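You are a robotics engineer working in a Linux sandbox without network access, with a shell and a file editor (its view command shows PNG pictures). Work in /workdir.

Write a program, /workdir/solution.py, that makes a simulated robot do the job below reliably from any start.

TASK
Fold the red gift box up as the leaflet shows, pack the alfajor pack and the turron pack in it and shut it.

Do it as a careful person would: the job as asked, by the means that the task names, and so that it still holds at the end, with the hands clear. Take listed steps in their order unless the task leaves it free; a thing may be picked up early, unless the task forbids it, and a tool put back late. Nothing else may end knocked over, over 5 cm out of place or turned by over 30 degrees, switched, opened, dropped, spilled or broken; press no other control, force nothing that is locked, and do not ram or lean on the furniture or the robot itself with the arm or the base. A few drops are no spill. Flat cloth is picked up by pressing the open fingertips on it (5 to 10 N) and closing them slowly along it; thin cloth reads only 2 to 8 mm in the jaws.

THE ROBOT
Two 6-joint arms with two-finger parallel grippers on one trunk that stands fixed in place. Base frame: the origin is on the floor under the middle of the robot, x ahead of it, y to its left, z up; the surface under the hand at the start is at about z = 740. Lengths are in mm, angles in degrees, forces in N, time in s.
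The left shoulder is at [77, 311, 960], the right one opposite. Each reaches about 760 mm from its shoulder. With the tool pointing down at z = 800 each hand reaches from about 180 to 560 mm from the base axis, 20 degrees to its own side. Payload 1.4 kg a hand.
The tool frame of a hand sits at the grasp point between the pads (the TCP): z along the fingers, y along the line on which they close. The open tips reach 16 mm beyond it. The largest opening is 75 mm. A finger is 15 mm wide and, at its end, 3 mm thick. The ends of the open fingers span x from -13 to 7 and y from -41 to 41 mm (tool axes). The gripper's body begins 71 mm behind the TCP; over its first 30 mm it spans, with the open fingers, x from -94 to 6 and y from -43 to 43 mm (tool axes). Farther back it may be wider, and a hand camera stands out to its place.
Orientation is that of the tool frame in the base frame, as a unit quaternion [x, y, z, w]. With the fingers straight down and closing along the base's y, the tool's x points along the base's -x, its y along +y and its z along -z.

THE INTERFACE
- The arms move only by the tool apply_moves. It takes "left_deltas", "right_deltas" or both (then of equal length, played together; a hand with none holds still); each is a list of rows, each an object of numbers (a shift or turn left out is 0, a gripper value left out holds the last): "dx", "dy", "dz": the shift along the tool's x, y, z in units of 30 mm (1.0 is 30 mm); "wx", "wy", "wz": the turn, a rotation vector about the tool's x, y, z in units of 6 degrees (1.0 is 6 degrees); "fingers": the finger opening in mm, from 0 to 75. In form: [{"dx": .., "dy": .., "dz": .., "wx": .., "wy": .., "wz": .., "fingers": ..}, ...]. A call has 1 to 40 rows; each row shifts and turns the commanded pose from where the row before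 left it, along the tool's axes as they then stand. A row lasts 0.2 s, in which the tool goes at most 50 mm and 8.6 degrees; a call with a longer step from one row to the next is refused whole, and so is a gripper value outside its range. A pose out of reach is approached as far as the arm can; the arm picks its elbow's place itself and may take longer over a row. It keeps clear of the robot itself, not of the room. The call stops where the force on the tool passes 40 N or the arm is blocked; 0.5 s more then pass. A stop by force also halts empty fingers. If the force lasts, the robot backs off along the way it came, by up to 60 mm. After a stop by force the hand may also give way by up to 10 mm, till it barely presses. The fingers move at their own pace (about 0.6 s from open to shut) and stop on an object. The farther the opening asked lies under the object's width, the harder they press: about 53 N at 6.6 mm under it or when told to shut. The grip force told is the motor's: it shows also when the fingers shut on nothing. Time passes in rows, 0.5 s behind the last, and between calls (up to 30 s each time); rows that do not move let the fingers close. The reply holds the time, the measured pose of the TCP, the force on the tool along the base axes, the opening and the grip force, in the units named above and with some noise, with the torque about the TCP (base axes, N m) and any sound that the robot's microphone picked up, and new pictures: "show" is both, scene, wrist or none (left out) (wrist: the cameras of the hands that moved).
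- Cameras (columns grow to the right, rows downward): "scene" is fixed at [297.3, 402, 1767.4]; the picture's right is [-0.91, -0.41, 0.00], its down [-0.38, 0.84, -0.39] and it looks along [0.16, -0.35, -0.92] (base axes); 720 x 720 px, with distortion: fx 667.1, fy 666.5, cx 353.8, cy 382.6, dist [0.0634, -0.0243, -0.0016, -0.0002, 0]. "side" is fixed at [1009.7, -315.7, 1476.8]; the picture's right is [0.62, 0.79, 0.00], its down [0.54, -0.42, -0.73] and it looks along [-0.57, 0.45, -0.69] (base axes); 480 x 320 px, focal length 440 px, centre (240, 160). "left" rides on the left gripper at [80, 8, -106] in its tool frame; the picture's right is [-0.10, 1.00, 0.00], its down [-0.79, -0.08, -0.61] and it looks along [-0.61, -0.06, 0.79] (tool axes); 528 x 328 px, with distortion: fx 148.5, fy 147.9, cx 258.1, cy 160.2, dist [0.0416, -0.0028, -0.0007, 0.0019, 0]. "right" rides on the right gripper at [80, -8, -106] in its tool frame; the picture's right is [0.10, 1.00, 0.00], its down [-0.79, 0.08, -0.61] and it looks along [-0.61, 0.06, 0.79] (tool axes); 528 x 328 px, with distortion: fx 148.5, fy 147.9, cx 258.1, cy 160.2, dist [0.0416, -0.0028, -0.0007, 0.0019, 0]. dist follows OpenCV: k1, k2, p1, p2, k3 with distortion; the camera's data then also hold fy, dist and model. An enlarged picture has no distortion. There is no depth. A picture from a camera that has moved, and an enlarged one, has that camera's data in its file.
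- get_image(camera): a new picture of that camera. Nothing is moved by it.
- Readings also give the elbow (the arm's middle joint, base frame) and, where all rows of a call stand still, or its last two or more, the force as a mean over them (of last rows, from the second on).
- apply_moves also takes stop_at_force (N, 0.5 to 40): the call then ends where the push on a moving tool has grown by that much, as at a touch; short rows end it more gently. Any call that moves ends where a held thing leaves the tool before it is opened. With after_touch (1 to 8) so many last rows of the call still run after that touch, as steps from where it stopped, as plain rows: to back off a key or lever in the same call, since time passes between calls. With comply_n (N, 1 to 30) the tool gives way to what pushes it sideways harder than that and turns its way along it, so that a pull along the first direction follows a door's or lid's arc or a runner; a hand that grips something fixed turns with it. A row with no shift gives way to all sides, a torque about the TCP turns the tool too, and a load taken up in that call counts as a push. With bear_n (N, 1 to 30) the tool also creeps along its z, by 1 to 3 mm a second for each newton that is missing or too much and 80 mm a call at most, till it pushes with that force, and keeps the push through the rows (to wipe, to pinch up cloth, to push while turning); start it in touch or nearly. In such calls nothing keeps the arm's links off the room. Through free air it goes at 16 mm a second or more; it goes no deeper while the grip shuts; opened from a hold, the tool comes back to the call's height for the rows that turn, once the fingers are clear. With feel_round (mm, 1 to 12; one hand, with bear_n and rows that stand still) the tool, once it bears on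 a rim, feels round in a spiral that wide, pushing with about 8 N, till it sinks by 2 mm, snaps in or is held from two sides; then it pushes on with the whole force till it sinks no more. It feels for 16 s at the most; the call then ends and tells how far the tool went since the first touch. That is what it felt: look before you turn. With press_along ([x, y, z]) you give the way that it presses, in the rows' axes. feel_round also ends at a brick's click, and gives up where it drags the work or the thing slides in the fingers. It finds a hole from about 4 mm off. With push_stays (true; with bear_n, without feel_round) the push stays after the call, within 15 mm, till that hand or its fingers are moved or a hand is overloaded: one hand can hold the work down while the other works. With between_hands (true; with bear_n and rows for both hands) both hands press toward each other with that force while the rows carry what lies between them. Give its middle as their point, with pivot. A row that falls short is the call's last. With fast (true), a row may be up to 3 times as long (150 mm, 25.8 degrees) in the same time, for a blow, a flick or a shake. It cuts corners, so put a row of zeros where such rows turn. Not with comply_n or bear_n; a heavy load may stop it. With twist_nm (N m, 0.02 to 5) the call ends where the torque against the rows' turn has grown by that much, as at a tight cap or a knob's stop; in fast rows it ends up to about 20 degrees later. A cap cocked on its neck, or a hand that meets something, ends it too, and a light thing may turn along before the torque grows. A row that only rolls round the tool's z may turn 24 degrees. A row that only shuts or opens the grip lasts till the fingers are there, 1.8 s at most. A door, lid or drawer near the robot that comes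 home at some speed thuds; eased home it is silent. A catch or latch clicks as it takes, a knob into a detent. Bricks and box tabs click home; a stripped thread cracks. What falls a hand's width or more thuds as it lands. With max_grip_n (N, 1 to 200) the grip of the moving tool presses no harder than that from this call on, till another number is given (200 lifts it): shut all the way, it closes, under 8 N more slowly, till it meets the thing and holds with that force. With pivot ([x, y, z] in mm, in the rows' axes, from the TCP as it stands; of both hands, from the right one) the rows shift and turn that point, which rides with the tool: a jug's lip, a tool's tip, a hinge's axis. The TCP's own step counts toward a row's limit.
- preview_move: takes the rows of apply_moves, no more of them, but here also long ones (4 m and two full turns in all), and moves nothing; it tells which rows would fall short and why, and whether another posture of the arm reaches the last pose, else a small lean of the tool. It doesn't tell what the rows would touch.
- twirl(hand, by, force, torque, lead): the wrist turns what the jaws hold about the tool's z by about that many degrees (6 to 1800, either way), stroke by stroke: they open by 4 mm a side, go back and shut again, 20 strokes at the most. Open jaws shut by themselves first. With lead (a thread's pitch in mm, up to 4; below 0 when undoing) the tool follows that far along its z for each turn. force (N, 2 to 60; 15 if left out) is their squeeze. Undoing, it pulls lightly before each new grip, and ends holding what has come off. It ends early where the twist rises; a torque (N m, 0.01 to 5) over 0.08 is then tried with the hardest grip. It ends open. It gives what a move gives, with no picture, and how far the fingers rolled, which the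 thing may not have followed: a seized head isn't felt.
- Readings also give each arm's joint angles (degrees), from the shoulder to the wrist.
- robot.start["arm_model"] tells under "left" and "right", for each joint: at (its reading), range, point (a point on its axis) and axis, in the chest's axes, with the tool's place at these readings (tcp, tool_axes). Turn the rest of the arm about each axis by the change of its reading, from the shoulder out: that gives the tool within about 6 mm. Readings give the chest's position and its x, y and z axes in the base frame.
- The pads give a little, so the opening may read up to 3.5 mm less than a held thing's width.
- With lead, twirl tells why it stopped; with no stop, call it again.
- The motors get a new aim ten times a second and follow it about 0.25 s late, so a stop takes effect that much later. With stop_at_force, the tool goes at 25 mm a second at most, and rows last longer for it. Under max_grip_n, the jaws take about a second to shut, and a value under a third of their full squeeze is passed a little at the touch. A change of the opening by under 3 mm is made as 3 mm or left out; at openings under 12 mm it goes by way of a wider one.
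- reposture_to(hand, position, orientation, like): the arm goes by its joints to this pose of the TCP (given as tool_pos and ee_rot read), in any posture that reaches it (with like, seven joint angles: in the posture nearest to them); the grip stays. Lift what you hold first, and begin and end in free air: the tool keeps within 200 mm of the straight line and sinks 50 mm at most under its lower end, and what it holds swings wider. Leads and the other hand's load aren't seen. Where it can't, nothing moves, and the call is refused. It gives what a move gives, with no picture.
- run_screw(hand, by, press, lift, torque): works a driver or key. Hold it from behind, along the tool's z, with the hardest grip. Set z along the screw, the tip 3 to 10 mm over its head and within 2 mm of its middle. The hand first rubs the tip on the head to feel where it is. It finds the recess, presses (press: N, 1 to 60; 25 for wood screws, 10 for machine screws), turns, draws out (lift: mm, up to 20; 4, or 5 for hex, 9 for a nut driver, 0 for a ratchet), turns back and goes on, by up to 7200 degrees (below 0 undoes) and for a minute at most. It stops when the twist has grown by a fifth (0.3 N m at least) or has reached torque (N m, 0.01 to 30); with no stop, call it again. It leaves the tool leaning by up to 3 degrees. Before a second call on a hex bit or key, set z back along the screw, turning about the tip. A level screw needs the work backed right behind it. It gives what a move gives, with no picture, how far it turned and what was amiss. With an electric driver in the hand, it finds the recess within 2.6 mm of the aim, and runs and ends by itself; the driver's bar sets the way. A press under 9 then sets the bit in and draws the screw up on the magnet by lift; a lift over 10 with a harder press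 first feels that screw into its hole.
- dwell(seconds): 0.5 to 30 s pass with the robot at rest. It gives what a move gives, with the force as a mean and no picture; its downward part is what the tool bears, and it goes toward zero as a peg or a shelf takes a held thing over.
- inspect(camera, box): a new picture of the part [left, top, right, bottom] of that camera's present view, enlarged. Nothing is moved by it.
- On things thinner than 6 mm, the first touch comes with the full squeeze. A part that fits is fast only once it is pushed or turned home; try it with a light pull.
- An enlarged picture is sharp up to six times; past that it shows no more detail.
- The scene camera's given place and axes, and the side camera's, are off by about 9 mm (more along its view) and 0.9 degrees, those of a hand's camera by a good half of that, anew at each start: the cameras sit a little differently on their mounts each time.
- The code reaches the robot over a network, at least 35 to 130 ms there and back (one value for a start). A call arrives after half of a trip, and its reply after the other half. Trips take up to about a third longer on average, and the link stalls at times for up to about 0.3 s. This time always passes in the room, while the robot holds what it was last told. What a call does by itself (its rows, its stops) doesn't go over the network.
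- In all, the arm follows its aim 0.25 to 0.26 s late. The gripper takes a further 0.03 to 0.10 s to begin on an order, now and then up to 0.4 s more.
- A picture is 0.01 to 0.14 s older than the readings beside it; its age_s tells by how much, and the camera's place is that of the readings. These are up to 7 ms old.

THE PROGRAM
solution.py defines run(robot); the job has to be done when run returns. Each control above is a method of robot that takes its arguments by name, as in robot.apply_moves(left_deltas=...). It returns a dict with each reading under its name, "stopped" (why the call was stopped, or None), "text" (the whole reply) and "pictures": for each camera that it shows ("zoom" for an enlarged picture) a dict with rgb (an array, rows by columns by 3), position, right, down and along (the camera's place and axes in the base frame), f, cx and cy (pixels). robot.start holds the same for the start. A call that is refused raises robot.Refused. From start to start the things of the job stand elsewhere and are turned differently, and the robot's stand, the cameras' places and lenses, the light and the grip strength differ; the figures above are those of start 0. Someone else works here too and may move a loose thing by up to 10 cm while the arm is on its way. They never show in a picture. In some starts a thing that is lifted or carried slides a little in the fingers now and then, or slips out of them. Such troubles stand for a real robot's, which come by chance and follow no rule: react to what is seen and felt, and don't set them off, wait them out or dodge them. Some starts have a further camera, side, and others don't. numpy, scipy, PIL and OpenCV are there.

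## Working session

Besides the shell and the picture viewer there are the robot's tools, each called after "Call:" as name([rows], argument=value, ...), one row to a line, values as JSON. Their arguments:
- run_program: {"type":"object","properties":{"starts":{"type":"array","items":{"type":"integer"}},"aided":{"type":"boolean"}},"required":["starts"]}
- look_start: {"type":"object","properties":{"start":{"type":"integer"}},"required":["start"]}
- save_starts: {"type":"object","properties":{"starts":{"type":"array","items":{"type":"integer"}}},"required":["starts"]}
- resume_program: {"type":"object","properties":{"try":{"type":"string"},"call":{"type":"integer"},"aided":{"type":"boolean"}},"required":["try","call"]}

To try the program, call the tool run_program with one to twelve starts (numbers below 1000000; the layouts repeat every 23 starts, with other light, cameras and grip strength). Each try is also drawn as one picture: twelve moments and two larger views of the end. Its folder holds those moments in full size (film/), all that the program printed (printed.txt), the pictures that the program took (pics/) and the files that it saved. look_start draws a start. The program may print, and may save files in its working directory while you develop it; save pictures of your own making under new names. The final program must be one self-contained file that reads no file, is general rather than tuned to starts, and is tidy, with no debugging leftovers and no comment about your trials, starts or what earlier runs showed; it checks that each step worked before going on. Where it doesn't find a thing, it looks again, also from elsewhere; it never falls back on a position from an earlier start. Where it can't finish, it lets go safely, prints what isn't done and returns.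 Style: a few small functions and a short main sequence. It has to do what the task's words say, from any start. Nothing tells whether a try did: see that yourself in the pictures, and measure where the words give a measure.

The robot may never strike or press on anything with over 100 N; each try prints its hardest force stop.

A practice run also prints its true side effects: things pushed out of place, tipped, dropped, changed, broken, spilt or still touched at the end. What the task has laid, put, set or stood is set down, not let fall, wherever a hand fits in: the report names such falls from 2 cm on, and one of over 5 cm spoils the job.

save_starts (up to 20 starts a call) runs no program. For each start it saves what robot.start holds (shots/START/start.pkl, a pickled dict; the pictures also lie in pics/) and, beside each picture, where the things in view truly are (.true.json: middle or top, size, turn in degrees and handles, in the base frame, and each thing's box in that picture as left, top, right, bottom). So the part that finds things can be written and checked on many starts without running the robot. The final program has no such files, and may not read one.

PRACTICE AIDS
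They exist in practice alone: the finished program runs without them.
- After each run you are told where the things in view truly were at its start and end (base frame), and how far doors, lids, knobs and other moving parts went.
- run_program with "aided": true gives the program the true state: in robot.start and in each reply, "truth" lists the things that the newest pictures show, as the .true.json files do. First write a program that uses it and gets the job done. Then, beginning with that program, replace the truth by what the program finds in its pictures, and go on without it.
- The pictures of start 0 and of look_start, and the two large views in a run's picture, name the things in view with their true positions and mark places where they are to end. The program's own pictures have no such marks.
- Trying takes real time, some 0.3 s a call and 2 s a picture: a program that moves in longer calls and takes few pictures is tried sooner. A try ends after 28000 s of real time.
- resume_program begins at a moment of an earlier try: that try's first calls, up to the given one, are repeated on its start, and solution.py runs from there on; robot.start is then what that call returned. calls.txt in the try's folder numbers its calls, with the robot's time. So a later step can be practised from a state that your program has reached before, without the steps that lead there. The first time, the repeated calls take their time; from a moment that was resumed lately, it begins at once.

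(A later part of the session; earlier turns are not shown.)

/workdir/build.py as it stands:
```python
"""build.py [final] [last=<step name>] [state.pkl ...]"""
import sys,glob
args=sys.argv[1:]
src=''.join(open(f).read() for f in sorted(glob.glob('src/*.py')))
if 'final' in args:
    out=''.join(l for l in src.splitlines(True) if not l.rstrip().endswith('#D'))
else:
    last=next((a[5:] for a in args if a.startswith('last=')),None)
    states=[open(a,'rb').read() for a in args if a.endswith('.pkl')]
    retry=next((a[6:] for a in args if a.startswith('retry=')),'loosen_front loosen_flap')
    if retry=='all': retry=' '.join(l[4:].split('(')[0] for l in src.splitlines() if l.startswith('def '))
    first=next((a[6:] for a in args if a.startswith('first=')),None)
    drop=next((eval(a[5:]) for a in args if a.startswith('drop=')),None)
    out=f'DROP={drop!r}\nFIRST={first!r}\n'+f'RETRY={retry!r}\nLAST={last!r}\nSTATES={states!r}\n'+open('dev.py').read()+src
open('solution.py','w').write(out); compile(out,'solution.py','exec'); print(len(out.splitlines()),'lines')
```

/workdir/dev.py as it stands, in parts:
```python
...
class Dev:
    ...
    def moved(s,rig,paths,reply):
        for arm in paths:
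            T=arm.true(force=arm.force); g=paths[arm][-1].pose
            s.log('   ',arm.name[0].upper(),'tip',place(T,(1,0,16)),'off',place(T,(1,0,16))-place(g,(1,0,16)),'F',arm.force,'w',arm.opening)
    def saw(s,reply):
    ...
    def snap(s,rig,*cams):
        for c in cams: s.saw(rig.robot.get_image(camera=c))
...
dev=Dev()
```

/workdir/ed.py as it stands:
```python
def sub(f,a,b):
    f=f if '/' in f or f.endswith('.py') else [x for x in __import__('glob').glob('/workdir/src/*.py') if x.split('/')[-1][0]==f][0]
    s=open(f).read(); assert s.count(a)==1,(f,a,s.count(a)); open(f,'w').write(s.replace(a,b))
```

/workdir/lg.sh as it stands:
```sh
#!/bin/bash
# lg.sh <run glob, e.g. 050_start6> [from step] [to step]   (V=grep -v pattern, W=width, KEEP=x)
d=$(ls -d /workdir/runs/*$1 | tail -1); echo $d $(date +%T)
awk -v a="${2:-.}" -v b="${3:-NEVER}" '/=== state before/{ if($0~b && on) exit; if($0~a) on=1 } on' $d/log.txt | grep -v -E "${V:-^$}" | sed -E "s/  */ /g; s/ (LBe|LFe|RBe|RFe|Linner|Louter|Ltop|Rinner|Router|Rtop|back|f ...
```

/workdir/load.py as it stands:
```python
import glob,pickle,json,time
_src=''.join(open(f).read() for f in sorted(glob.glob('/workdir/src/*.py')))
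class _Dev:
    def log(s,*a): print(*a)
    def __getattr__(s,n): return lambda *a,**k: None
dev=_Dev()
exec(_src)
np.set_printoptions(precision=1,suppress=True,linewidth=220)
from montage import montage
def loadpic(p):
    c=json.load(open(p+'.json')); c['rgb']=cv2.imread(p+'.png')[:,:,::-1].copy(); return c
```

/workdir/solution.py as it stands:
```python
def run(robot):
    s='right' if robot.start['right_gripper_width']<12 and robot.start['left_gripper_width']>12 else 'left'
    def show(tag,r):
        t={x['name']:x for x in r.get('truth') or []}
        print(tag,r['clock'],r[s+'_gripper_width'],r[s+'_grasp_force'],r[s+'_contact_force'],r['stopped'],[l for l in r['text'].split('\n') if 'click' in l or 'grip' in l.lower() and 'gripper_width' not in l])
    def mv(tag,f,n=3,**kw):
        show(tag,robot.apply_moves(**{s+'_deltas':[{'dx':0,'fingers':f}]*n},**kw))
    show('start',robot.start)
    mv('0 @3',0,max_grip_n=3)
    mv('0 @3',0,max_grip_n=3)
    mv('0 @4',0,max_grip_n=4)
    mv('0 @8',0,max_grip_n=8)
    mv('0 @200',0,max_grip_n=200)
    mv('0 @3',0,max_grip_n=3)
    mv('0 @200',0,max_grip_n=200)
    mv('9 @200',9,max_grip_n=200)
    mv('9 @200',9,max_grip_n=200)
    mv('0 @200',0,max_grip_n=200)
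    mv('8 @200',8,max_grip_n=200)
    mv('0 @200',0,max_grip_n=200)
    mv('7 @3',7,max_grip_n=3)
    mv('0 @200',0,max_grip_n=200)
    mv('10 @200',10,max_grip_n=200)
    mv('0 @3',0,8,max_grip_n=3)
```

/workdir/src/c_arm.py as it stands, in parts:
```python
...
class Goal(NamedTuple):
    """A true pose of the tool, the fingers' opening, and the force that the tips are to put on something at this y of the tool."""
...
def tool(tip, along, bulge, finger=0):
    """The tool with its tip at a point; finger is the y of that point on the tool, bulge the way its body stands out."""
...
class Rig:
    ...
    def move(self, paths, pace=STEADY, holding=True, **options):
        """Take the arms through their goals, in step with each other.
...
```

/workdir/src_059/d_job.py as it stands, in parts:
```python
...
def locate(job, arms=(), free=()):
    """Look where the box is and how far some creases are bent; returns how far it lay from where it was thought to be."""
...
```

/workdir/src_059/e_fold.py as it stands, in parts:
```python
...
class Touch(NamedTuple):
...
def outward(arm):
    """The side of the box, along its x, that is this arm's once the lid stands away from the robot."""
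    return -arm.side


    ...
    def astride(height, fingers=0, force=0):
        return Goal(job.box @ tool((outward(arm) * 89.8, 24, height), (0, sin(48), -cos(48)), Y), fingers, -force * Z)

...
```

Call:
resume_program(try="058_start97", call=240, aided=true)

```text
start 97: the program ran to its end; ended at 429 s after 16 calls; force stops 0; side effects: sweet box right side is still touched; sweet box right inner is still touched; sweet box left back ear is still touched; sweet box right roll is still touched; picture: runs/060_start97/film.png
truly, at the start (base frame, mm): red gift box middle [436.0, 165.0, 741.0], turned -73.0 degrees; alfajor pack middle [379.0, -212.0, 758.0], turned -73.0 degrees; red gift box inside top [439.0, 166.0, 743.0], turned -73.0 degrees; turron pack middle [464.0, -186.0, 758.0], turned -73.0 degrees; red gift box front wall middle [348.0, 139.0, 741.0], turned to 0.0 degrees (shut 90.0, open 0.0); red gift box right front ear middle [382.0, 28.0, 741.0], turned to -0.0 degrees (shut 90.0, open 0.0); red gift box left front ear middle [316.0, 251.0, 741.0], turned to -0.0 degrees (shut 90.0, open 0.0); red gift box right outer wall middle [471.0, 44.0, 741.0], turned to -0.0 degrees (shut 90.0, open 0.0); red gift box left outer wall middle [400.0, 286.0, 741.0], turned to -0.0 degrees (shut 90.0, open 0.0); red gift box right wall top middle [482.0, 10.0, 741.0], turned to 0.0 degrees (shut 90.0, open 0.0); red gift box left wall top middle [389.0, 320.0, 741.0], turned to 0.0 degrees (shut 90.0, open 0.0); red gift box back wall middle [523.0, 191.0, 741.0], turned to -0.0 degrees (shut 90.0, open 0.0); red gift box right inner wall middle [492.0, -24.0, 741.0], turned to 0.0 degrees (shut 90.0, open 0.0); red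 gift box left inner wall middle [379.0, 354.0, 741.0], turned to 0.0 degrees (shut 90.0, open 0.0); red gift box right back ear middle [555.0, 79.0, 741.0], turned to 0.0 degrees (shut 90.0, open 0.0); red gift box left back ear middle [489.0, 302.0, 741.0], turned to 0.0 degrees (shut 90.0, open 0.0)
truly, at the end (base frame, mm): red gift box middle [420.0, 143.0, 741.0], turned -85.0 degrees; alfajor pack middle [379.0, -212.0, 758.0], turned -73.0 degrees; red gift box inside top [424.0, 143.0, 743.0], turned -85.0 degrees; turron pack middle [464.0, -177.0, 758.0], turned -73.0 degrees; red gift box right outer wall middle [427.0, 50.0, 774.0], turned to 90.1 degrees (shut 90.0, open 0.0); red gift box right inner wall middle [427.0, 56.0, 777.0], turned to 112.1 degrees (shut 90.0, open 0.0); red gift box right back ear middle [459.0, 55.0, 772.0], turned to 89.6 degrees (shut 90.0, open 0.0); red gift box right wall top middle [427.0, 53.0, 808.0], turned to 67.8 degrees (shut 90.0, open 0.0); red gift box right front ear middle [390.0, 50.0, 776.0], turned to 89.6 degrees (shut 90.0, open 0.0); red gift box left back ear middle [444.0, 238.0, 772.0], turned to 83.7 degrees (shut 90.0, open 0.0); red gift box left lid wing middle [467.0, 253.0, 865.0], turned to 0.2 degrees (shut 90.0, open 0.0); red gift box lid middle [476.0, 147.0, 864.0], turned to -0.3 degrees (shut 90.0, open 0.0); red gift box back wall middle [478.0, 147.0, 774.0], turned to 91.3 degrees (shut 90.0, open 0.0); red gift box left front ear middle [374.0, 235.0, 776.0], turned to 77.4 degrees (shut 90.0, open 0.0); red gift box right lid wing middle [485.0, 41.0, 864.0], turned to -0.9 degrees (shut 90.0, open 0.0); red gift box left outer wall middle [409.0, 268.0, 742.0], turned to 0.1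 degrees (shut 90.0, open 0.0)
truly, parts that move: red gift box front wall turns from 90 (shut) to 0 (open) degrees: 0 at the start, 0 to 131 on the way, 92.3 at the end; red gift box right front ear turns from 90 (shut) to 0 (open) degrees: -0 at the start, -0 to 133.4 on the way, 89.6 at the end; red gift box left front ear turns from 90 (shut) to 0 (open) degrees: -0 at the start, -0 to 136.1 on the way, 77.4 at the end; red gift box right outer wall turns from 90 (shut) to 0 (open) degrees: -0 at the start, -0 to 96.2 on the way, 90.1 at the end; red gift box left outer wall turns from 90 (shut) to 0 (open) degrees: -0 at the start, -0 to 2.2 on the way, 0.1 at the end; red gift box right wall top turns from 90 (shut) to 0 (open) degrees: 0 at the start, -0.5 to 68 on the way, 67.8 at the end; red gift box left wall top turns from 90 (shut) to 0 (open) degrees: 0 at the start, -0.3 to 0 on the way, -0.2 at the end; red gift box back wall turns from 90 (shut) to 0 (open) degrees: -0 at the start, -0 to 134.5 on the way, 91.3 at the end
start 407.2 8.4 37.7 [0.6, -0.4, 3.3] None []
0 @3 408.5 8.4 38.4 [-0.1, 0.6, 2.0] None []
0 @3 409.7 8.4 37.3 [0.1, 0.1, 2.0] None []
0 @4 410.9 8.4 38.1 [0.2, 0.9, 2.8] None []
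0 @8 412.2 8.4 37.5 [0.8, -0.4, 2.5] None []
0 @200 413.4 8.4 37.4 [0.9, 0.3, 2.6] None []
0 @3 414.7 8.4 37.8 [0.6, 0.5, 2.0] None []
0 @200 416.0 8.4 37.8 [0.2, 0.1, 2.5] None []
9 @200 417.2 9.0 10.0 [-0.3, -0.5, 0.4] None []
9 @200 418.5 9.0 9.5 [-0.4, -0.3, 0.1] None []
0 @200 419.7 8.4 59.7 [-1.2, -0.6, 2.7] None []
8 @200 420.9 8.4 59.7 [0.0, -0.3, 2.8] None []
0 @200 422.2 8.4 59.8 [-0.9, -0.1, 2.2] None []
7 @3 423.4 9.0 7.1 [0.4, 1.2, 1.8] None []
0 @200 424.9 8.4 60.5 [-1.0, -1.6, 0.6] None []
10 @200 427.0 9.8 1.9 [0.2, 0.8, 2.7] None []
0 @3 429.3 8.7 31.5 [1.6, 1.1, 2.2] None []
```

```bash
cd /workdir && cat ed.py && cat > /tmp/e1.py <<'E'
from ed import sub
sub('e','''    def astride(height, fingers=0, force=0):
        return Goal(job.box @ tool((outward(arm) * 89.8, 24, height), (0, sin(48), -cos(48)), Y), fingers, -force * Z)
''','''    def astride(height, fingers=None):
        return Goal(job.box @ tool((outward(arm) * 89.8, 24, height), (0, sin(48), -cos(48)), Y), fingers)
''')
sub('e','''    for _ in range(2):
        if rig.clicks == clicks:
            rig.move({arm: [astride(20)] * 4}, SLOW, holding=False, max_grip_n=200)
            dev.snap(rig, "left")  #D
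            rig.move({arm: [astride(20)] * 3}, SLOW, holding=False, max_grip_n=3)
        for force in range(0, 37, 3):
            if rig.clicks > clicks or arm.force[2] > 34:
                break
            rig.move({arm: [astride(15, 0, force)]}, SLOW, holding=False)
''','''    for slack in (1.4, 1, 1.8, 1.4):
        if rig.clicks == clicks:
            rig.move({arm: [astride(21, 0)] * 4}, SLOW, holding=False, max_grip_n=200)
            dev.snap(rig, "left")  #D
            rig.move({arm: [astride(21, arm.opening + slack)] * 3}, SLOW, holding=False)
        for height in range(19, -12, -2):
            if rig.clicks > clicks or arm.force[2] > 28:
                break
            rig.move({arm: [astride(height)]}, SLOW, holding=False)
            dev.snap(rig, "left")  #D
''')
sub('e','''locate(job, free=["back", "lid", "flap"])''','''locate(job, [], job.loose)''')
E
PYTHONPATH=. python3 /tmp/e1.py && sed -i "s/'F',arm.force,'w',arm.opening)/'F',arm.force,'w',arm.opening,'g',round(reply[arm.name+'_grasp_force']))/" dev.py && python3 build.py last=close_right_side retry=none runs/058_start97/state_close_right_side.pkl runs/059_start112/state_close_right_side.pkl runs/059_start111/state_close_right_side.pkl; grep "state before close_right" runs/058_start97/log.txt runs/059_start11[12]/log.txt
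```

```text
def sub(f,a,b):
    f=f if '/' in f or f.endswith('.py') else [x for x in __import__('glob').glob('/workdir/src/*.py') if x.split('/')[-1][0]==f][0]
    s=open(f).read(); assert s.count(a)==1,(f,a,s.count(a)); open(f,'w').write(s.replace(a,b))
1690 lines
runs/058_start97/log.txt:[197 321s] === state before close_right_side call 197
runs/059_start111/log.txt:[202 332s] === state before close_right_side call 202
runs/059_start112/log.txt:[227 365s] === state before close_right_side call 227
```

```bash
cd /workdir && sed -n '238,243p' runs/058_start97/calls.txt; echo; sed -n '238,244p' runs/060_start97/calls.txt
```

```text
238 405.4 s apply_moves
239 405.6 s get_image
240 407.2 s apply_moves
241 407.4 s get_image
242 408.6 s apply_moves
243 409.5 s apply_moves

238 405.4 s apply_moves
239 405.6 s get_image
240 407.2 s apply_moves
241 408.5 s apply_moves
242 409.7 s apply_moves
243 410.9 s apply_moves
244 412.2 s apply_moves
```

Call:
resume_program(try="058_start97", call=197, aided=true)

```text
start 97: the program ran to its end; ended at 441 s after 118 calls; force stops 0; side effects: sweet box left back ear is still touched; picture: runs/061_start97/film.png
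truly, at the start (base frame, mm): red gift box middle [436.0, 165.0, 741.0], turned -73.0 degrees; alfajor pack middle [379.0, -212.0, 758.0], turned -73.0 degrees; red gift box inside top [439.0, 166.0, 743.0], turned -73.0 degrees; turron pack middle [464.0, -186.0, 758.0], turned -73.0 degrees; red gift box front wall middle [348.0, 139.0, 741.0], turned to 0.0 degrees (shut 90.0, open 0.0); red gift box right front ear middle [382.0, 28.0, 741.0], turned to -0.0 degrees (shut 90.0, open 0.0); red gift box left front ear middle [316.0, 251.0, 741.0], turned to -0.0 degrees (shut 90.0, open 0.0); red gift box right outer wall middle [471.0, 44.0, 741.0], turned to -0.0 degrees (shut 90.0, open 0.0); red gift box left outer wall middle [400.0, 286.0, 741.0], turned to -0.0 degrees (shut 90.0, open 0.0); red gift box right wall top middle [482.0, 10.0, 741.0], turned to 0.0 degrees (shut 90.0, open 0.0); red gift box left wall top middle [389.0, 320.0, 741.0], turned to 0.0 degrees (shut 90.0, open 0.0); red gift box back wall middle [523.0, 191.0, 741.0], turned to -0.0 degrees (shut 90.0, open 0.0); red gift box right inner wall middle [492.0, -24.0, 741.0], turned to 0.0 degrees (shut 90.0, open 0.0); red gift box left inner wall middle [379.0, 354.0, 741.0], turned to 0.0 degrees (shut 90.0, open 0.0); red gift box right back ear middle [555.0, 79.0, 741.0], turned to 0.0 degrees (shut 90.0, open 0.0); red gift box left back ear middle [489.0, 302.0, 741.0], turned to 0.0 degrees (shut 90.0, open 0.0)
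truly, at the end (base frame, mm): red gift box middle [423.0, 142.0, 742.0], turned -85.0 degrees; alfajor pack middle [379.0, -212.0, 758.0], turned -73.0 degrees; red gift box inside top [427.0, 143.0, 743.0], turned -85.0 degrees; turron pack middle [464.0, -177.0, 758.0], turned -73.0 degrees; red gift box right wall top middle [432.0, 52.0, 808.0], turned to 65.8 degrees (shut 90.0, open 0.0); red gift box right lid wing middle [490.0, 42.0, 864.0], turned to -1.1 degrees (shut 90.0, open 0.0); red gift box left back ear middle [447.0, 238.0, 772.0], turned to 81.7 degrees (shut 90.0, open 0.0); red gift box right inner wall middle [430.0, 74.0, 784.0], turned to 77.3 degrees (shut 90.0, open 0.0); red gift box right outer wall middle [432.0, 49.0, 774.0], turned to 89.3 degrees (shut 90.0, open 0.0); red gift box lid middle [479.0, 147.0, 864.0], turned to -0.2 degrees (shut 90.0, open 0.0); red gift box back wall middle [481.0, 148.0, 774.0], turned to 91.4 degrees (shut 90.0, open 0.0); red gift box right back ear middle [464.0, 55.0, 772.0], turned to 89.5 degrees (shut 90.0, open 0.0); red gift box left lid wing middle [469.0, 253.0, 864.0], turned to 0.2 degrees (shut 90.0, open 0.0); red gift box left front ear middle [377.0, 234.0, 776.0], turned to 77.8 degrees (shut 90.0, open 0.0); red gift box right front ear middle [395.0, 49.0, 776.0], turned to 89.4 degrees (shut 90.0, open 0.0); red gift box front wall middle [360.0, 136.0, 773.0], turned to 82.0 degrees (shut 90.0, open 0.0)
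truly, parts that move: red gift box front wall turns from 90 (shut) to 0 (open) degrees: 0 at the start, 0 to 131 on the way, 82 at the end; red gift box right front ear turns from 90 (shut) to 0 (open) degrees: -0 at the start, -0 to 133.4 on the way, 89.4 at the end; red gift box left front ear turns from 90 (shut) to 0 (open) degrees: -0 at the start, -0 to 136.1 on the way, 77.8 at the end; red gift box right outer wall turns from 90 (shut) to 0 (open) degrees: -0 at the start, -0 to 95.5 on the way, 89.3 at the end; red gift box left outer wall turns from 90 (shut) to 0 (open) degrees: -0 at the start, -0 to 2.2 on the way, 0.1 at the end; red gift box right wall top turns from 90 (shut) to 0 (open) degrees: 0 at the start, -0.5 to 70.8 on the way, 65.8 at the end; red gift box left wall top turns from 90 (shut) to 0 (open) degrees: 0 at the start, -0.3 to 0 on the way, -0.2 at the end; red gift box back wall turns from 90 (shut) to 0 (open) degrees: -0 at the start, -0 to 134.5 on the way, 91.4 at the end
Stopped while close_right_side: the tabs did not click home. Not done: close_right_side.
```

Call:
resume_program(try="059_start112", call=227, aided=true)

```text
start 112: the program ran to its end; ended at 456 s after 62 calls; force stops 0; side effects: none; picture: runs/062_start112/film.png
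truly, at the start (base frame, mm): red gift box middle [448.0, 135.0, 741.0], turned -121.0 degrees; alfajor pack middle [521.0, -333.0, 758.0], turned -19.0 degrees; red gift box inside top [451.0, 133.0, 743.0], turned -121.0 degrees; turron pack middle [550.0, -247.0, 758.0], turned -19.0 degrees; red gift box left front ear middle [429.0, 281.0, 741.0], turned to -0.0 degrees (shut 90.0, open 0.0); red gift box front wall middle [369.0, 181.0, 741.0], turned to 0.0 degrees (shut 90.0, open 0.0); sweets board middle [535.0, -290.0, 744.0], turned -19.0 degrees; red gift box left wall top middle [530.0, 274.0, 741.0], turned to 0.0 degrees (shut 90.0, open 0.0); red gift box left inner wall middle [548.0, 304.0, 741.0], turned to 0.0 degrees (shut 90.0, open 0.0); red gift box left outer wall middle [512.0, 243.0, 741.0], turned to -0.0 degrees (shut 90.0, open 0.0); red gift box right front ear middle [311.0, 80.0, 741.0], turned to -0.0 degrees (shut 90.0, open 0.0)
truly, at the end (base frame, mm): red gift box middle [440.0, 135.0, 741.0], turned -85.0 degrees; alfajor pack middle [521.0, -333.0, 758.0], turned -19.0 degrees; red gift box inside top [444.0, 136.0, 743.0], turned -85.0 degrees; turron pack middle [550.0, -247.0, 758.0], turned -19.0 degrees; red gift box left lid wing middle [489.0, 246.0, 865.0], turned to 0.2 degrees (shut 90.0, open 0.0); red gift box tuck flap middle [496.0, 140.0, 950.0], turned to 0.6 degrees (shut 90.0, open 0.0); red gift box left front ear middle [398.0, 228.0, 774.0], turned to 77.9 degrees (shut 90.0, open 0.0); red gift box lid middle [497.0, 140.0, 864.0], turned to -0.4 degrees (shut 90.0, open 0.0); red gift box left back ear middle [466.0, 234.0, 772.0], turned to 76.1 degrees (shut 90.0, open 0.0); red gift box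 left outer wall middle [431.0, 261.0, 742.0], turned to 0.5 degrees (shut 90.0, open 0.0); red gift box left wall top middle [428.0, 297.0, 742.0], turned to -0.2 degrees (shut 90.0, open 0.0); red gift box front wall middle [380.0, 131.0, 774.0], turned to 87.6 degrees (shut 90.0, open 0.0); red gift box left inner wall middle [425.0, 332.0, 742.0], turned to -0.0 degrees (shut 90.0, open 0.0); red gift box back wall middle [499.0, 140.0, 774.0], turned to 91.2 degrees (shut 90.0, open 0.0); red gift box right wall top middle [448.0, 46.0, 807.0], turned to 80.5 degrees (shut 90.0, open 0.0); red gift box right lid wing middle [506.0, 34.0, 864.0], turned to -1.4 degrees (shut 90.0, open 0.0)
truly, parts that move: red gift box left front ear turns from 90 (shut) to 0 (open) degrees: -0 at the start, -0 to 135.9 on the way, 77.9 at the end; red gift box front wall turns from 90 (shut) to 0 (open) degrees: 0 at the start, 0 to 133.1 on the way, 87.6 at the end; red gift box left wall top turns from 90 (shut) to 0 (open) degrees: 0 at the start, -0.2 to 0 on the way, -0.2 at the end; red gift box left inner wall turns from 90 (shut) to 0 (open) degrees: 0 at the start, -0.1 to 0.2 on the way, -0 at the end; red gift box left outer wall turns from 90 (shut) to 0 (open) degrees: -0 at the start, -0.1 to 0.8 on the way, 0.5 at the end; red gift box right front ear turns from 90 (shut) to 0 (open) degrees: -0 at the start, -0 to 130.1 on the way, 89.5 at the end; red gift box back wall turns from 90 (shut) to 0 (open) degrees: -0 at the start, -0.1 to 136.1 on the way, 91.2 at the end; red gift box right outer wall turns from 90 (shut) to 0 (open) degrees: -0 at the start, -0 to 95.9 on the way, 89.6 at the end
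```

```bash
cd /workdir && for r in 061 062; do W=150 ./lg.sh "${r}_*" | sed -E 's/truth \(.*\) /truth /; s/ (LBe|LFe)=[0-9]+//g' | awk '/w 47/{on=1} on' | head -70; done
```

```text
[220 370s] R tip [470. 71. 806.] off [-0.5 1.3 -0.4] F [-0.8 -1.2 3.3] w 47.3 g 0
[221 370s] truth back=69 front=72 RBe=111 RFe=110 Rinner=27 Router=96 Rtop=52
[222 372s] L tip [428.3 213.6 825. ] off [-2.4 -0.5 -0.4] F [0.4 0.3 -0.3] w 0.0 g 45
[223 375s] L tip [416.8 178.2 834.8] off [-1.3 -0.3 -1.6] F [0.1 0.4 1.2] w 19.9 g 0
[224 379s] L tip [436.8 179.1 808.5] off [1.6 -1.2 5. ] F [-0.4 0.8 15.5] w 19.9 g 0
[225 379s] truth back=68 RBe=99 Rinner=33 Rtop=54
[226 383s] L tip [452.3 180.5 810.2] off [4.2 -1.2 6.6] F [-2.2 4.2 16.8] w 19.9 g 0
[227 383s] truth Rinner=32 Rtop=55
[228 388s] R tip [470.3 66.6 761.7] off [-0.8 1.5 0.2] F [0.2 -0.7 2. ] w 33.0 g 1
[229 388s] truth front=83 Rtop=68
[230 390s] R tip [472.5 54.4 761.5] off [0.3 -0.6 0.5] F [1. 0.3 0.7] w 8.7 g 35
[231 390s] truth front=83 Rinner=111 Rtop=69
[232 391s] R tip [472.6 54.5 761.5] off [0.5 -0.5 0.5] F [0.4 -0.2 1. ] w 9.8 g 2
[233 392s] R tip [472.7 54.3 760.6] off [0.5 -0.7 1.6] F [-1.9 -2.7 3.1] w 9.8 g 2
[234 392s] truth front=83 Rinner=112 Rtop=68
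[235 393s] R tip [472.6 55. 760.8] off [0.4 -0. 3.8] F [-3.2 -3.1 5.4] w 9.8 g 2
[236 393s] truth front=83 Rinner=112 Rtop=68
[237 394s] R tip [473.5 54.9 761.9] off [1.3 -0.1 6.9] F [-2.4 -2.8 8.1] w 9.8 g 2
[238 394s] truth front=83 Rinner=112 Rtop=68
[239 395s] R tip [474.2 54.8 761.8] off [2. -0.2 8.8] F [-5. -4.6 12.7] w 10.1 g 3
[240 395s] truth front=83 Rinner=111 Rtop=68
[241 396s] R tip [474.8 55.2 762.5] off [2.6 0.2 11.5] F [-6.3 -4.5 16.3] w 10.1 g 2
[242 396s] truth front=83 Rinner=110 Rtop=69
[243 397s] R tip [475.4 55.4 762.9] off [3.2 0.4 13.9] F [-6.6 -4.5 17.9] w 10.1 g 3
[244 397s] truth front=83 Rinner=110 Rtop=69
[245 398s] R tip [475.6 55.1 762.7] off [3.4 0.1 15.7] F [-10. -6.6 21.3] w 10.1 g 4
[246 398s] truth front=83 Rinner=110 Rtop=70
[247 399s] R tip [476.6 55.3 763.8] off [4.4 0.3 18.8] F [-10. -7.6 25.2] w 10.1 g 4
[248 399s] truth front=83 Rinner=109 Rtop=70
[249 400s] R tip [477.6 55.7 764.2] off [5.4 0.7 21.2] F [-13.5 -9. 30. ] w 10.4 g 6
[250 400s] truth front=83 Rinner=109 Rtop=71
[251 402s] R tip [476.1 54.3 762.3] off [3.9 -0.7 1.3] F [-1.9 -1.5 1.6] w 8.4 g 54
[252 402s] truth front=83 Rinner=110 Rtop=70
[253 404s] R tip [474.9 55.8 762.6] off [2.7 0.8 1.6] F [0.1 0. 2.5] w 9.5 g 2
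[254 404s] R tip [474.7 55.5 761.8] off [2.6 0.5 2.8] F [-2.3 -1.6 4.9] w 9.5 g 2
[255 404s] truth front=83 Rinner=112 Rtop=68
[256 405s] R tip [475.4 55.2 762. ] off [3.2 0.2 5. ] F [-1.2 -1.6 5.2] w 9.5 g 2
[257 405s] truth front=83 Rinner=112 Rtop=68
[258 406s] R tip [475.9 55. 762.7] off [3.7 -0.1 7.7] F [-3.2 -2.1 9.4] w 9.5 g 3
[259 406s] truth front=83 Rinner=112 Rtop=68
[260 407s] R tip [476. 54.1 761.9] off [3.8 -0.9 8.9] F [-5.6 -5.3 11. ] w 9.5 g 2
[261 407s] truth front=83 Rinner=111 Rtop=68
[262 408s] R tip [476.9 55.6 763.1] off [4.7 0.6 12.1] F [-5. -4.1 15.1] w 9.5 g 3
[263 408s] truth front=83 Rinner=111 Rtop=68
[264 409s] R tip [477.1 55.3 763.1] off [4.9 0.3 14.1] F [-5.6 -5.4 16.4] w 9.8 g 4
[265 409s] truth front=83 Rinner=110 Rtop=69
[266 410s] R tip [477.5 55.6 763.4] off [5.3 0.6 16.4] F [-9.9 -7.1 21.8] w 9.8 g 4
[267 410s] truth front=83 Rinner=110 Rtop=70
[268 411s] R tip [478.3 55.7 764.1] off [6.1 0.7 19.1] F [-10.7 -8.5 25. ] w 9.8 g 5
[269 411s] truth front=83 Rinner=110 Rtop=70
[270 412s] R tip [478.5 55.6 764.4] off [6.3 0.6 21.4] F [-13.2 -10.3 29. ] w 10.1 g 6
[271 412s] truth front=83 Rinner=109 Rtop=70
[272 414s] R tip [476.8 54.8 762.2] off [4.6 -0.2 1.2] F [-0.7 -0.2 0.1] w 8.4 g 55
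[273 414s] truth front=83 Rinner=111 Rtop=69
[274 417s] R tip [473.8 56.1 761.4] off [1.6 1.1 0.4] F [0. 0.5 0.1] w 10.1 g 1
[275 418s] R tip [473.9 55.7 761.1] off [1.7 0.7 2.1] F [-2.5 -1.5 2.7] w 10.1 g 1
[276 418s] truth front=83 Rinner=111 Rtop=68
[277 419s] R tip [474.6 56.3 761.6] off [2.4 1.3 4.6] F [-2.5 -1.7 6.3] w 10.1 g 2
[278 419s] truth front=83 Rinner=111 Rtop=68
[279 420s] R tip [475.2 55.7 761.5] off [3. 0.7 6.5] F [-5.9 -4.8 10.8] w 10.4 g 3
[280 420s] truth front=83 Rinner=110 Rtop=68
[281 421s] R tip [475.9 56.3 762.4] off [3.7 1.3 9.4] F [-4.5 -3.9 12.5] w 10.4 g 2
[282 421s] truth front=83 Rinner=110 Rtop=69
[283 422s] R tip [476.9 55. 762.4] off [4.7 0. 11.4] F [-6.4 -6.7 15.8] w 10.4 g 4
[284 422s] truth front=83 Rinner=110 Rtop=69
[285 423s] R tip [477.4 55.2 762.7] off [5.2 0.2 13.7] F [-7.9 -6.6 18.2] w 10.4 g 3
[286 423s] truth front=83 Rinner=110 Rtop=70
[287 424s] R tip [477.8 55.7 763.2] off [5.7 0.7 16.2] F [-11.8 -8.4 24. ] w 10.6 g 4
[288 424s] truth front=83 Rinner=109 Rtop=70
[289 425s] R tip [478.4 56. 763.8] off [6.3 1. 18.8] F [-10.9 -8. 25.1] w 10.6 g 5
[250 414s] R tip [472.4 54.5 809.9] off [3.6 -1.1 3.4] F [-0.9 -2.2 4.9] w 47.4 g 1
[251 414s] truth back=69 front=72 RBe=111 RFe=111 Rinner=15 Router=96 Rtop=50
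[252 416s] L tip [433.3 201.2 824.6] off [0.9 0.2 -0.7] F [0.9 -0.1 -1.1] w 0.0 g 37
[253 419s] L tip [420. 165.9 837.6] off [1. 0.2 1.2] F [0.7 -0.5 0.9] w 20.0 g 0
[254 423s] L tip [437.8 166.5 809.4] off [1.7 -0.6 5.8] F [0.1 1.6 15.3] w 20.0 g 0
[255 423s] truth back=68 RBe=100 Rinner=21 Rtop=57
[256 427s] L tip [451.7 167. 810.8] off [2.6 -1.2 7.3] F [-3. 3.2 17.3] w 19.8 g 0
[257 427s] truth front=85 Rinner=20 Rtop=61
[258 432s] R tip [469.6 54.2 762.6] off [0.4 3.2 1.1] F [-0.4 0.3 1.4] w 33.6 g 1
[259 432s] truth front=84 Rinner=68
[260 433s] R tip [471.3 47.1 764.3] off [1.2 6.2 3.3] F [1.3 5. -1.2] w 8.5 g 50
[261 433s] truth front=83 Rinner=113 Rtop=67
[262 436s] R tip [471.2 46.3 764. ] off [1.2 5.4 3. ] F [-0.2 0.8 0.5] w 9.7 g 2
[263 437s] R tip [471.7 45.5 762.6] off [1.7 4.6 3.6] F [-1. 1.3 1.3] w 9.7 g 2
[264 437s] truth front=83 Rinner=112 Rtop=68
[265 438s] R tip [471.7 45.8 762.3] off [1.7 4.9 5.3] F [-1.2 1. 1.9] w 9.7 g 2
[266 438s] truth front=83 Rinner=112 Rtop=68
[267 438s] R tip [472.8 46. 761.7] off [2.8 5.1 6.7] F [-1.5 1.2 3.4] w 9.7 g 2
[268 438s] truth front=83 Rinner=112 Rtop=68
[269 439s] R tip [473.1 45.4 761.1] off [3.1 4.5 8.1] F [-2.7 -2.1 6.5] w 9.9 g 2
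[270 439s] truth front=83 Rinner=112 Rtop=68
[271 440s] R tip [474.2 46.5 762.6] off [4.2 5.6 11.6] F [-2. -2.4 10.9] w 9.9 g 3
[272 440s] truth front=83 Rinner=111 Rtop=68
[273 441s] R tip [473.8 45.9 761.7] off [3.8 5. 12.7] F [-5.6 -4.3 13.2] w 9.9 g 3
[274 441s] truth front=83 Rinner=111 Rtop=69
[275 442s] R tip [474.2 46.6 762.3] off [4.1 5.7 15.3] F [-9.8 -4.9 18.9] w 9.9 g 3
[276 442s] truth front=83 Rinner=110 Rtop=70
[277 443s] R tip [474.6 46.1 762.2] off [4.5 5.2 17.2] F [-11.6 -6.6 21.3] w 10.1 g 4
[278 443s] truth front=83 Rinner=110 Rtop=70
[279 444s] R tip [475.5 46.2 762.5] off [5.5 5.3 19.5] F [-10.9 -7.1 23.4] w 10.1 g 4
[280 444s] truth front=83 Rinner=109 Rtop=70
[281 445s] R tip [476.1 46.8 763.1] off [6.1 5.9 22.1] F [-14. -7.8 28. ] w 10.1 g 5
[282 445s] truth front=83 Rinner=109 Rtop=71
[283 446s] !! heard: click, click
[283 446s] R tip [477.6 49.2 764.4] off [7.6 8.3 25.4] F [-13. -6.4 29.8] w 9.9 g 4
[284 446s] truth front=83 Rinner=100 Rtop=80
[285 448s] R tip [470.9 39.5 835.9] off [0.8 -1.4 -4.1] F [0.5 -0.4 -1.1] w 29.7 g 0
[286 448s] truth Rinner=99 Rtop=80
[287 450s] L tip [451.4 165.5 830.5] off [-0.4 -1.4 -1.1] F [0.8 -0.4 -0.9] w 20.0 g 0
[288 452s] L tip [408.3 241.6 909.4] off [-0.6 0.4 -0.6] F [1.4 0.6 -0.3] w 20.0 g 0
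[289 456s] R tip [230. -486.3 960.3] off [-0.5 -3.5 0.3] F [-0.2 -1.5 0.5] w 29.7 g 0
[289 456s] === state before end call 289
```

```bash
cd /workdir && for d in runs/05[89]_start*; do echo -n "$(basename $d | sed s/start//) "; awk '/=== state before/{on=($0~/raise_front/)} on' $d/log.txt | grep -B1 -E "front=1[0-9][0-9]" | sed -E 's/ +/ /g; s/truth \(.*\) //; s/\[[0-9]+ [0-9]+s\]//' | tr '\n' ' ' | cut -c1-170; awk '/=== state before/{on=($0~/raise_front/)} on' $d/log.txt | grep -o -E "front=[6-9][0-9]" | tail -1; done
```

```text
058_100  R tip [438.7 172.6 775. ] off [-1. -4.1 -3.9] F [-2. -6.9 3.3] w 0.0  back=78 front=135 
front=79
058_101  R tip [364.6 64.6 775.1] off [-1.8 -3.8 -2.9] F [-1. -5.2 3.2] w 0.0  back=78 front=135 
front=79
058_102  R tip [381.4 80.3 773.2] off [ 1.9 -3.7 -4.8] F [-1.2 -4.9 2.1] w 0.0  back=79 front=134 
front=79
058_104  R tip [438. 60. 774.3] off [ 0. -4.5 -3.7] F [-0.2 -4.1 3.2] w 0.0  back=78 front=135 
front=79
058_106  R tip [362.3 67.5 775.5] off [-0.6 -3.8 -2.5] F [ 1.5 -3.5 2.7] w 0.0  back=79 front=135 
front=79
058_107  R tip [365.6 157.5 773.6] off [-1.7 -5.1 -4.4] F [-0.7 -4.4 1.9] w 0.0  back=77 front=134 
front=78
058_108  R tip [382. 57.3 773.6] off [-2. -4.8 -4.4] F [-0.4 -6.2 3.1] w 0.0  back=76 front=135 
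front=79
058_110  R tip [378.7 64.2 775. ] off [-2.4 -4.2 -3. ] F [ 0.1 -5.4 2.7] w 0.0  back=78 front=135 
front=79
058_92  R tip [385.8 66.9 775.3] off [-1.3 -3.7 -2.7] F [ 0.9 -3.7 3.7] w 0.0  back=78 front=134 
front=78
058_97  R tip [367.5 61.9 776.5] off [-2.4 -3.6 -1.5] F [-1. -2.1 1.5] w 0.0  back=75 front=131 
front=76
058_98  R tip [367.6 61.5 775. ] off [-1.7 -4.5 -3. ] F [-2.1 -4.6 2.1] w 0.0  back=77 front=134 
front=78
058_99  R tip [414. 69.8 774.6] off [-0.9 -2.6 -3.4] F [-1.4 -3.5 1.9] w 0.0  back=78 front=134 
front=78
059_111  R tip [367.9 57.9 773.1] off [-0.5 -5.4 -4.9] F [-0.6 -5.6 2.3] w 0.0  back=79 front=134 
front=78
059_112  R tip [372. 62. 780.3] off [-2. -1.8 2.4] F [ 0.8 -3.1 3.2] w 0.0  back=76 front=132 
front=77
059_113  R tip [467.5 216.5 775. ] off [-0. -3.7 -4.7] F [-1.5 -7.1 3.4] w 0.0  back=77 front=136 LFe=-3 RFe=-3 
front=80
059_114  R tip [357.3 63.4 775.3] off [-1.7 -3.7 -2.7] F [-1. -5.4 4.5] w 0.0  back=78 front=136 
front=79
059_115  R tip [379.3 62.3 776.3] off [-2.3 -4.2 -1.7] F [-0.6 -2.7 1.7] w 0.0  back=78 front=133 
front=78
059_116  R tip [370. 68.1 774.8] off [-0.1 -3.6 -3.2] F [-0.9 -4.5 3.4] w 0.0  back=76 front=135 
front=79
059_117  R tip [363.1 99.1 774.7] off [-0.7 -5.7 -3.3] F [ 0.6 -3.7 1.3] w 0.0  back=77 front=132 
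front=77
059_118  R tip [363.6 153.7 775.2] off [-2.2 -4.9 -2.8] F [-0.6 -5. 2.7] w 0.0  back=76 front=133 
front=78
059_119 059_120  R tip [367. 58.5 775.6] off [-0.4 -3.8 -2.4] F [ 1.3 -4.4 3. ] w 0.0  back=78 front=135 
front=79
```

```bash
cd /workdir && cat runs/05[3689]_start*/log.txt | grep -o -E "heard: .*" | sort | uniq -c; for d in runs/05[689]_start*; do echo -n "$(basename $d | sed s/start//) "; grep -E "hand fit.*ear" $d/log.txt | grep -o -E "ear': [0-9]+" | sed "s/ear'://" | tr '\n' ' '; echo -n " | "; grep -B1 -E "hand fit.*ear" $d/log.txt | grep -o -E "[LR][BF]e=[0-9]+" | tr '\n' ' '; echo; done; cat fake.py | head -40
```

```text
     67 heard: click, click
056_1  92  83  81  79  | LBe=77 LFe=78 LBe=77 LFe=78 RBe=74 RFe=76 
056_11  77  80  81  80  | LBe=76 LFe=78 LBe=76 LFe=78 RBe=73 RFe=75 
056_13  89  80  78  79  | LBe=77 LFe=78 LBe=77 LFe=78 RBe=75 RFe=76 
056_15  75  4  74  5  75  5  | LFe=7 LFe=13 LFe=17 
056_2  87  81  78  83  | LBe=74 LFe=78 LBe=74 LFe=78 RBe=78 RFe=79 
056_22  90  84  88  81  | LBe=78 LFe=77 LBe=78 LFe=76 RBe=73 RFe=75 
056_3  85  79  76  81  | LBe=75 LFe=76 LBe=75 LFe=76 RBe=76 RFe=74 
056_4  88  81  82  77  | LBe=76 LFe=77 LBe=76 LFe=77 RBe=74 RFe=76 
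058_100  83  81  82  80  | LBe=76 LFe=78 LBe=76 LFe=78 RBe=73 RFe=75 
058_101  89  78  75  80  | LBe=77 LFe=79 LBe=77 LFe=79 RBe=72 RFe=76 
058_102  81  79  79  80  | LBe=77 LFe=78 LBe=77 LFe=77 RBe=75 RFe=74 
058_104  86  82  83  82  | LBe=77 LFe=78 LBe=77 LFe=78 RBe=74 RFe=77 
058_106  87  81  69  83  | LBe=76 LFe=78 LBe=76 LFe=78 RBe=73 RFe=74 
058_107  85  80  76  81  | LBe=78 LFe=79 LBe=78 LFe=79 RBe=73 RFe=76 
058_108  82  81  82  78  | LBe=76 LFe=78 LBe=76 LFe=78 RBe=73 RFe=76 
058_110  83  81  78  83  | LBe=77 LFe=78 LBe=77 LFe=78 RBe=76 RFe=77 
058_92  69  0  89  80  78  78  | LFe=5 LBe=76 LFe=78 LBe=76 LFe=78 RBe=73 RFe=76 
058_97  91  84  77  81  | LBe=76 LFe=78 LBe=76 LFe=78 RBe=74 RFe=77 
058_98  89  81  73  80  | LBe=75 LFe=81 LBe=75 LFe=81 RBe=74 RFe=76 
058_99  85  84  70  83  | LBe=75 LFe=79 LBe=75 LFe=79 RBe=73 RFe=74 
059_111  77  63  82  77  | LBe=60 LFe=74 LBe=60 LFe=74 RBe=73 RFe=75 
059_112  83  84  71  78  | LBe=76 LFe=78 LBe=76 LFe=78 RBe=72 RFe=75 
059_113  82  83  84  87  | LBe=76 LFe=78 LBe=76 LFe=78 RBe=77 RFe=77 
059_114  91  87  73  81  | LBe=77 LFe=79 LBe=77 LFe=79 RBe=73 RFe=75 
059_115  86  84  79  71  | LBe=78 LFe=79 LBe=78 LFe=78 RBe=73 RFe=76 
059_116  84  81  73  79  | LBe=75 LFe=76 LBe=75 LFe=76 RBe=73 RFe=75 
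059_117  73  86  76  80  | LBe=78 LFe=79 LBe=78 LFe=79 RBe=74 RFe=75 
059_118  87  81  74  80  | LBe=76 LFe=78 LBe=76 LFe=78 RBe=74 RFe=77 
059_119  | 
059_120  91  80  77  80  | LBe=76 LFe=78 LBe=76 LFe=78 RBe=74 RFe=76 
# offline dry run: ideal robot; per call: joint room, wrist x, wrist gap, gripper gap, lowest body point, panels touched
exec(open('load.py').read())
from scipy.spatial import cKDTree
def _box(x0,x1,y0,y1,z0,z1,d=5):
    g=np.stack(np.meshgrid(*[np.linspace(a,b,max(2,int(abs(b-a)/d)+1)) for a,b in((x0,x1),(y0,y1),(z0,z1))],indexing='ij'),-1)
    m=np.ones(g.shape[:3],bool); m[1:-1,1:-1,1:-1]=False; return g[m]
_BODY=np.concatenate([_box(-95,7,-47,47,-86,-60),_box(75,101,-21,21,-134,-106),_box(-14,75,-4,4,-128,-120),
    np.array([(-44+30*cos(a),30*sin(a),z) for a in range(0,360,12) for z in range(-170,-86,6)])])
_ZS=np.arange(16,-60,-3.)
_FING=np.array([(x,y,z) for z in _ZS for x in np.linspace(np.interp(-z,(-16,35,50),(-5,-50,-95)),7,int(4+(16-z)/4)) for y in(0,np.interp(-z,(-16,10,50),(2.5,7.5,27)))])
def gripper_points(w):
    F=_FING.copy(); F[:,1]=np.minimum(47,F[:,1]+w/2); return np.concatenate([F,F*(1,-1,1),_BODY])
_SPH=np.array([(cos(a)*cos(b),sin(a)*cos(b),sin(b)) for a in range(0,360,15) for b in range(-75,76,15)])
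class Fake:
    class Refused(Exception): pass
    def __init__(s):
        s.T={}; s.w={'left':75,'right':75}; s.track=[]; s.t=0; s.n=0
        for h,sd in(('left',1),('right',-1)): s.T[h]=Arm(h,sd).parked(np.array([300,0,1800.])).pose
        s.start=s.reply()
    def reply(s):
        r=dict(text='click' if s.low() else '',stopped=None,clock=s.t)
        for h in s.T:
            r[h+'_tool_pos']=s.T[h][:3,3]; r[h+'_ee_rot']=Rotation.from_matrix(s.T[h][:3,:3]).as_quat(); r[h+'_contact_force']=[0,0,10]; r[h+'_gripper_width']=max(s.w[h],s.held); r[h+'_grasp_force']=0
        return r
    held=2
    def low(s): return any(place(T,(1,0,16))[2]<757 for T in s.T.values())
    def apply_moves(s,fast=False,**kw):
        import inspect
        rows={h:kw[h+'_deltas'] for h in s.T if h+'_deltas' in kw}; s.n+=1
        who='/'.join(f.function for f in inspect.stack()[2:5][::-1] if f.function not in('trial','<module>'))+':'+''.join(h[0] for h in rows)
        for i in range(len(next(iter(rows.values())))):
            for h,R in rows.items():
                g=lambda *k: np.array([R[i].get(a,0) for a in k]); d,t=g('dx','dy','dz')*30,g('wx','wy','wz')*6
                assert np.linalg.norm(d)<(150 if fast else 50) and np.linalg.norm(t)<(25.8 if fast else 8.6),(d,t)
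                T0=s.T[h]; s.T[h]=s.T[h]@pose(d,t); s.w[h]=R[i].get('fingers',s.w[h]) if kw.get("max_grip_n",200)>15 or kw.get("max_grip_n")==3 else max(R[i].get('fingers',s.w[h]),s.hold(h))
            s.t+=.2; s.track.append((s.n,who,dict(s.T),dict(s.w),s.job.box,dict(s.job.angles)))
        s.t+=.5; return s.reply()
    def hold(s,h): return min(s.w[h],66)
    def dwell(s,seconds): s.t+=seconds; return s.reply()
def locate(job,arms=(),free=(),turn=0):
```

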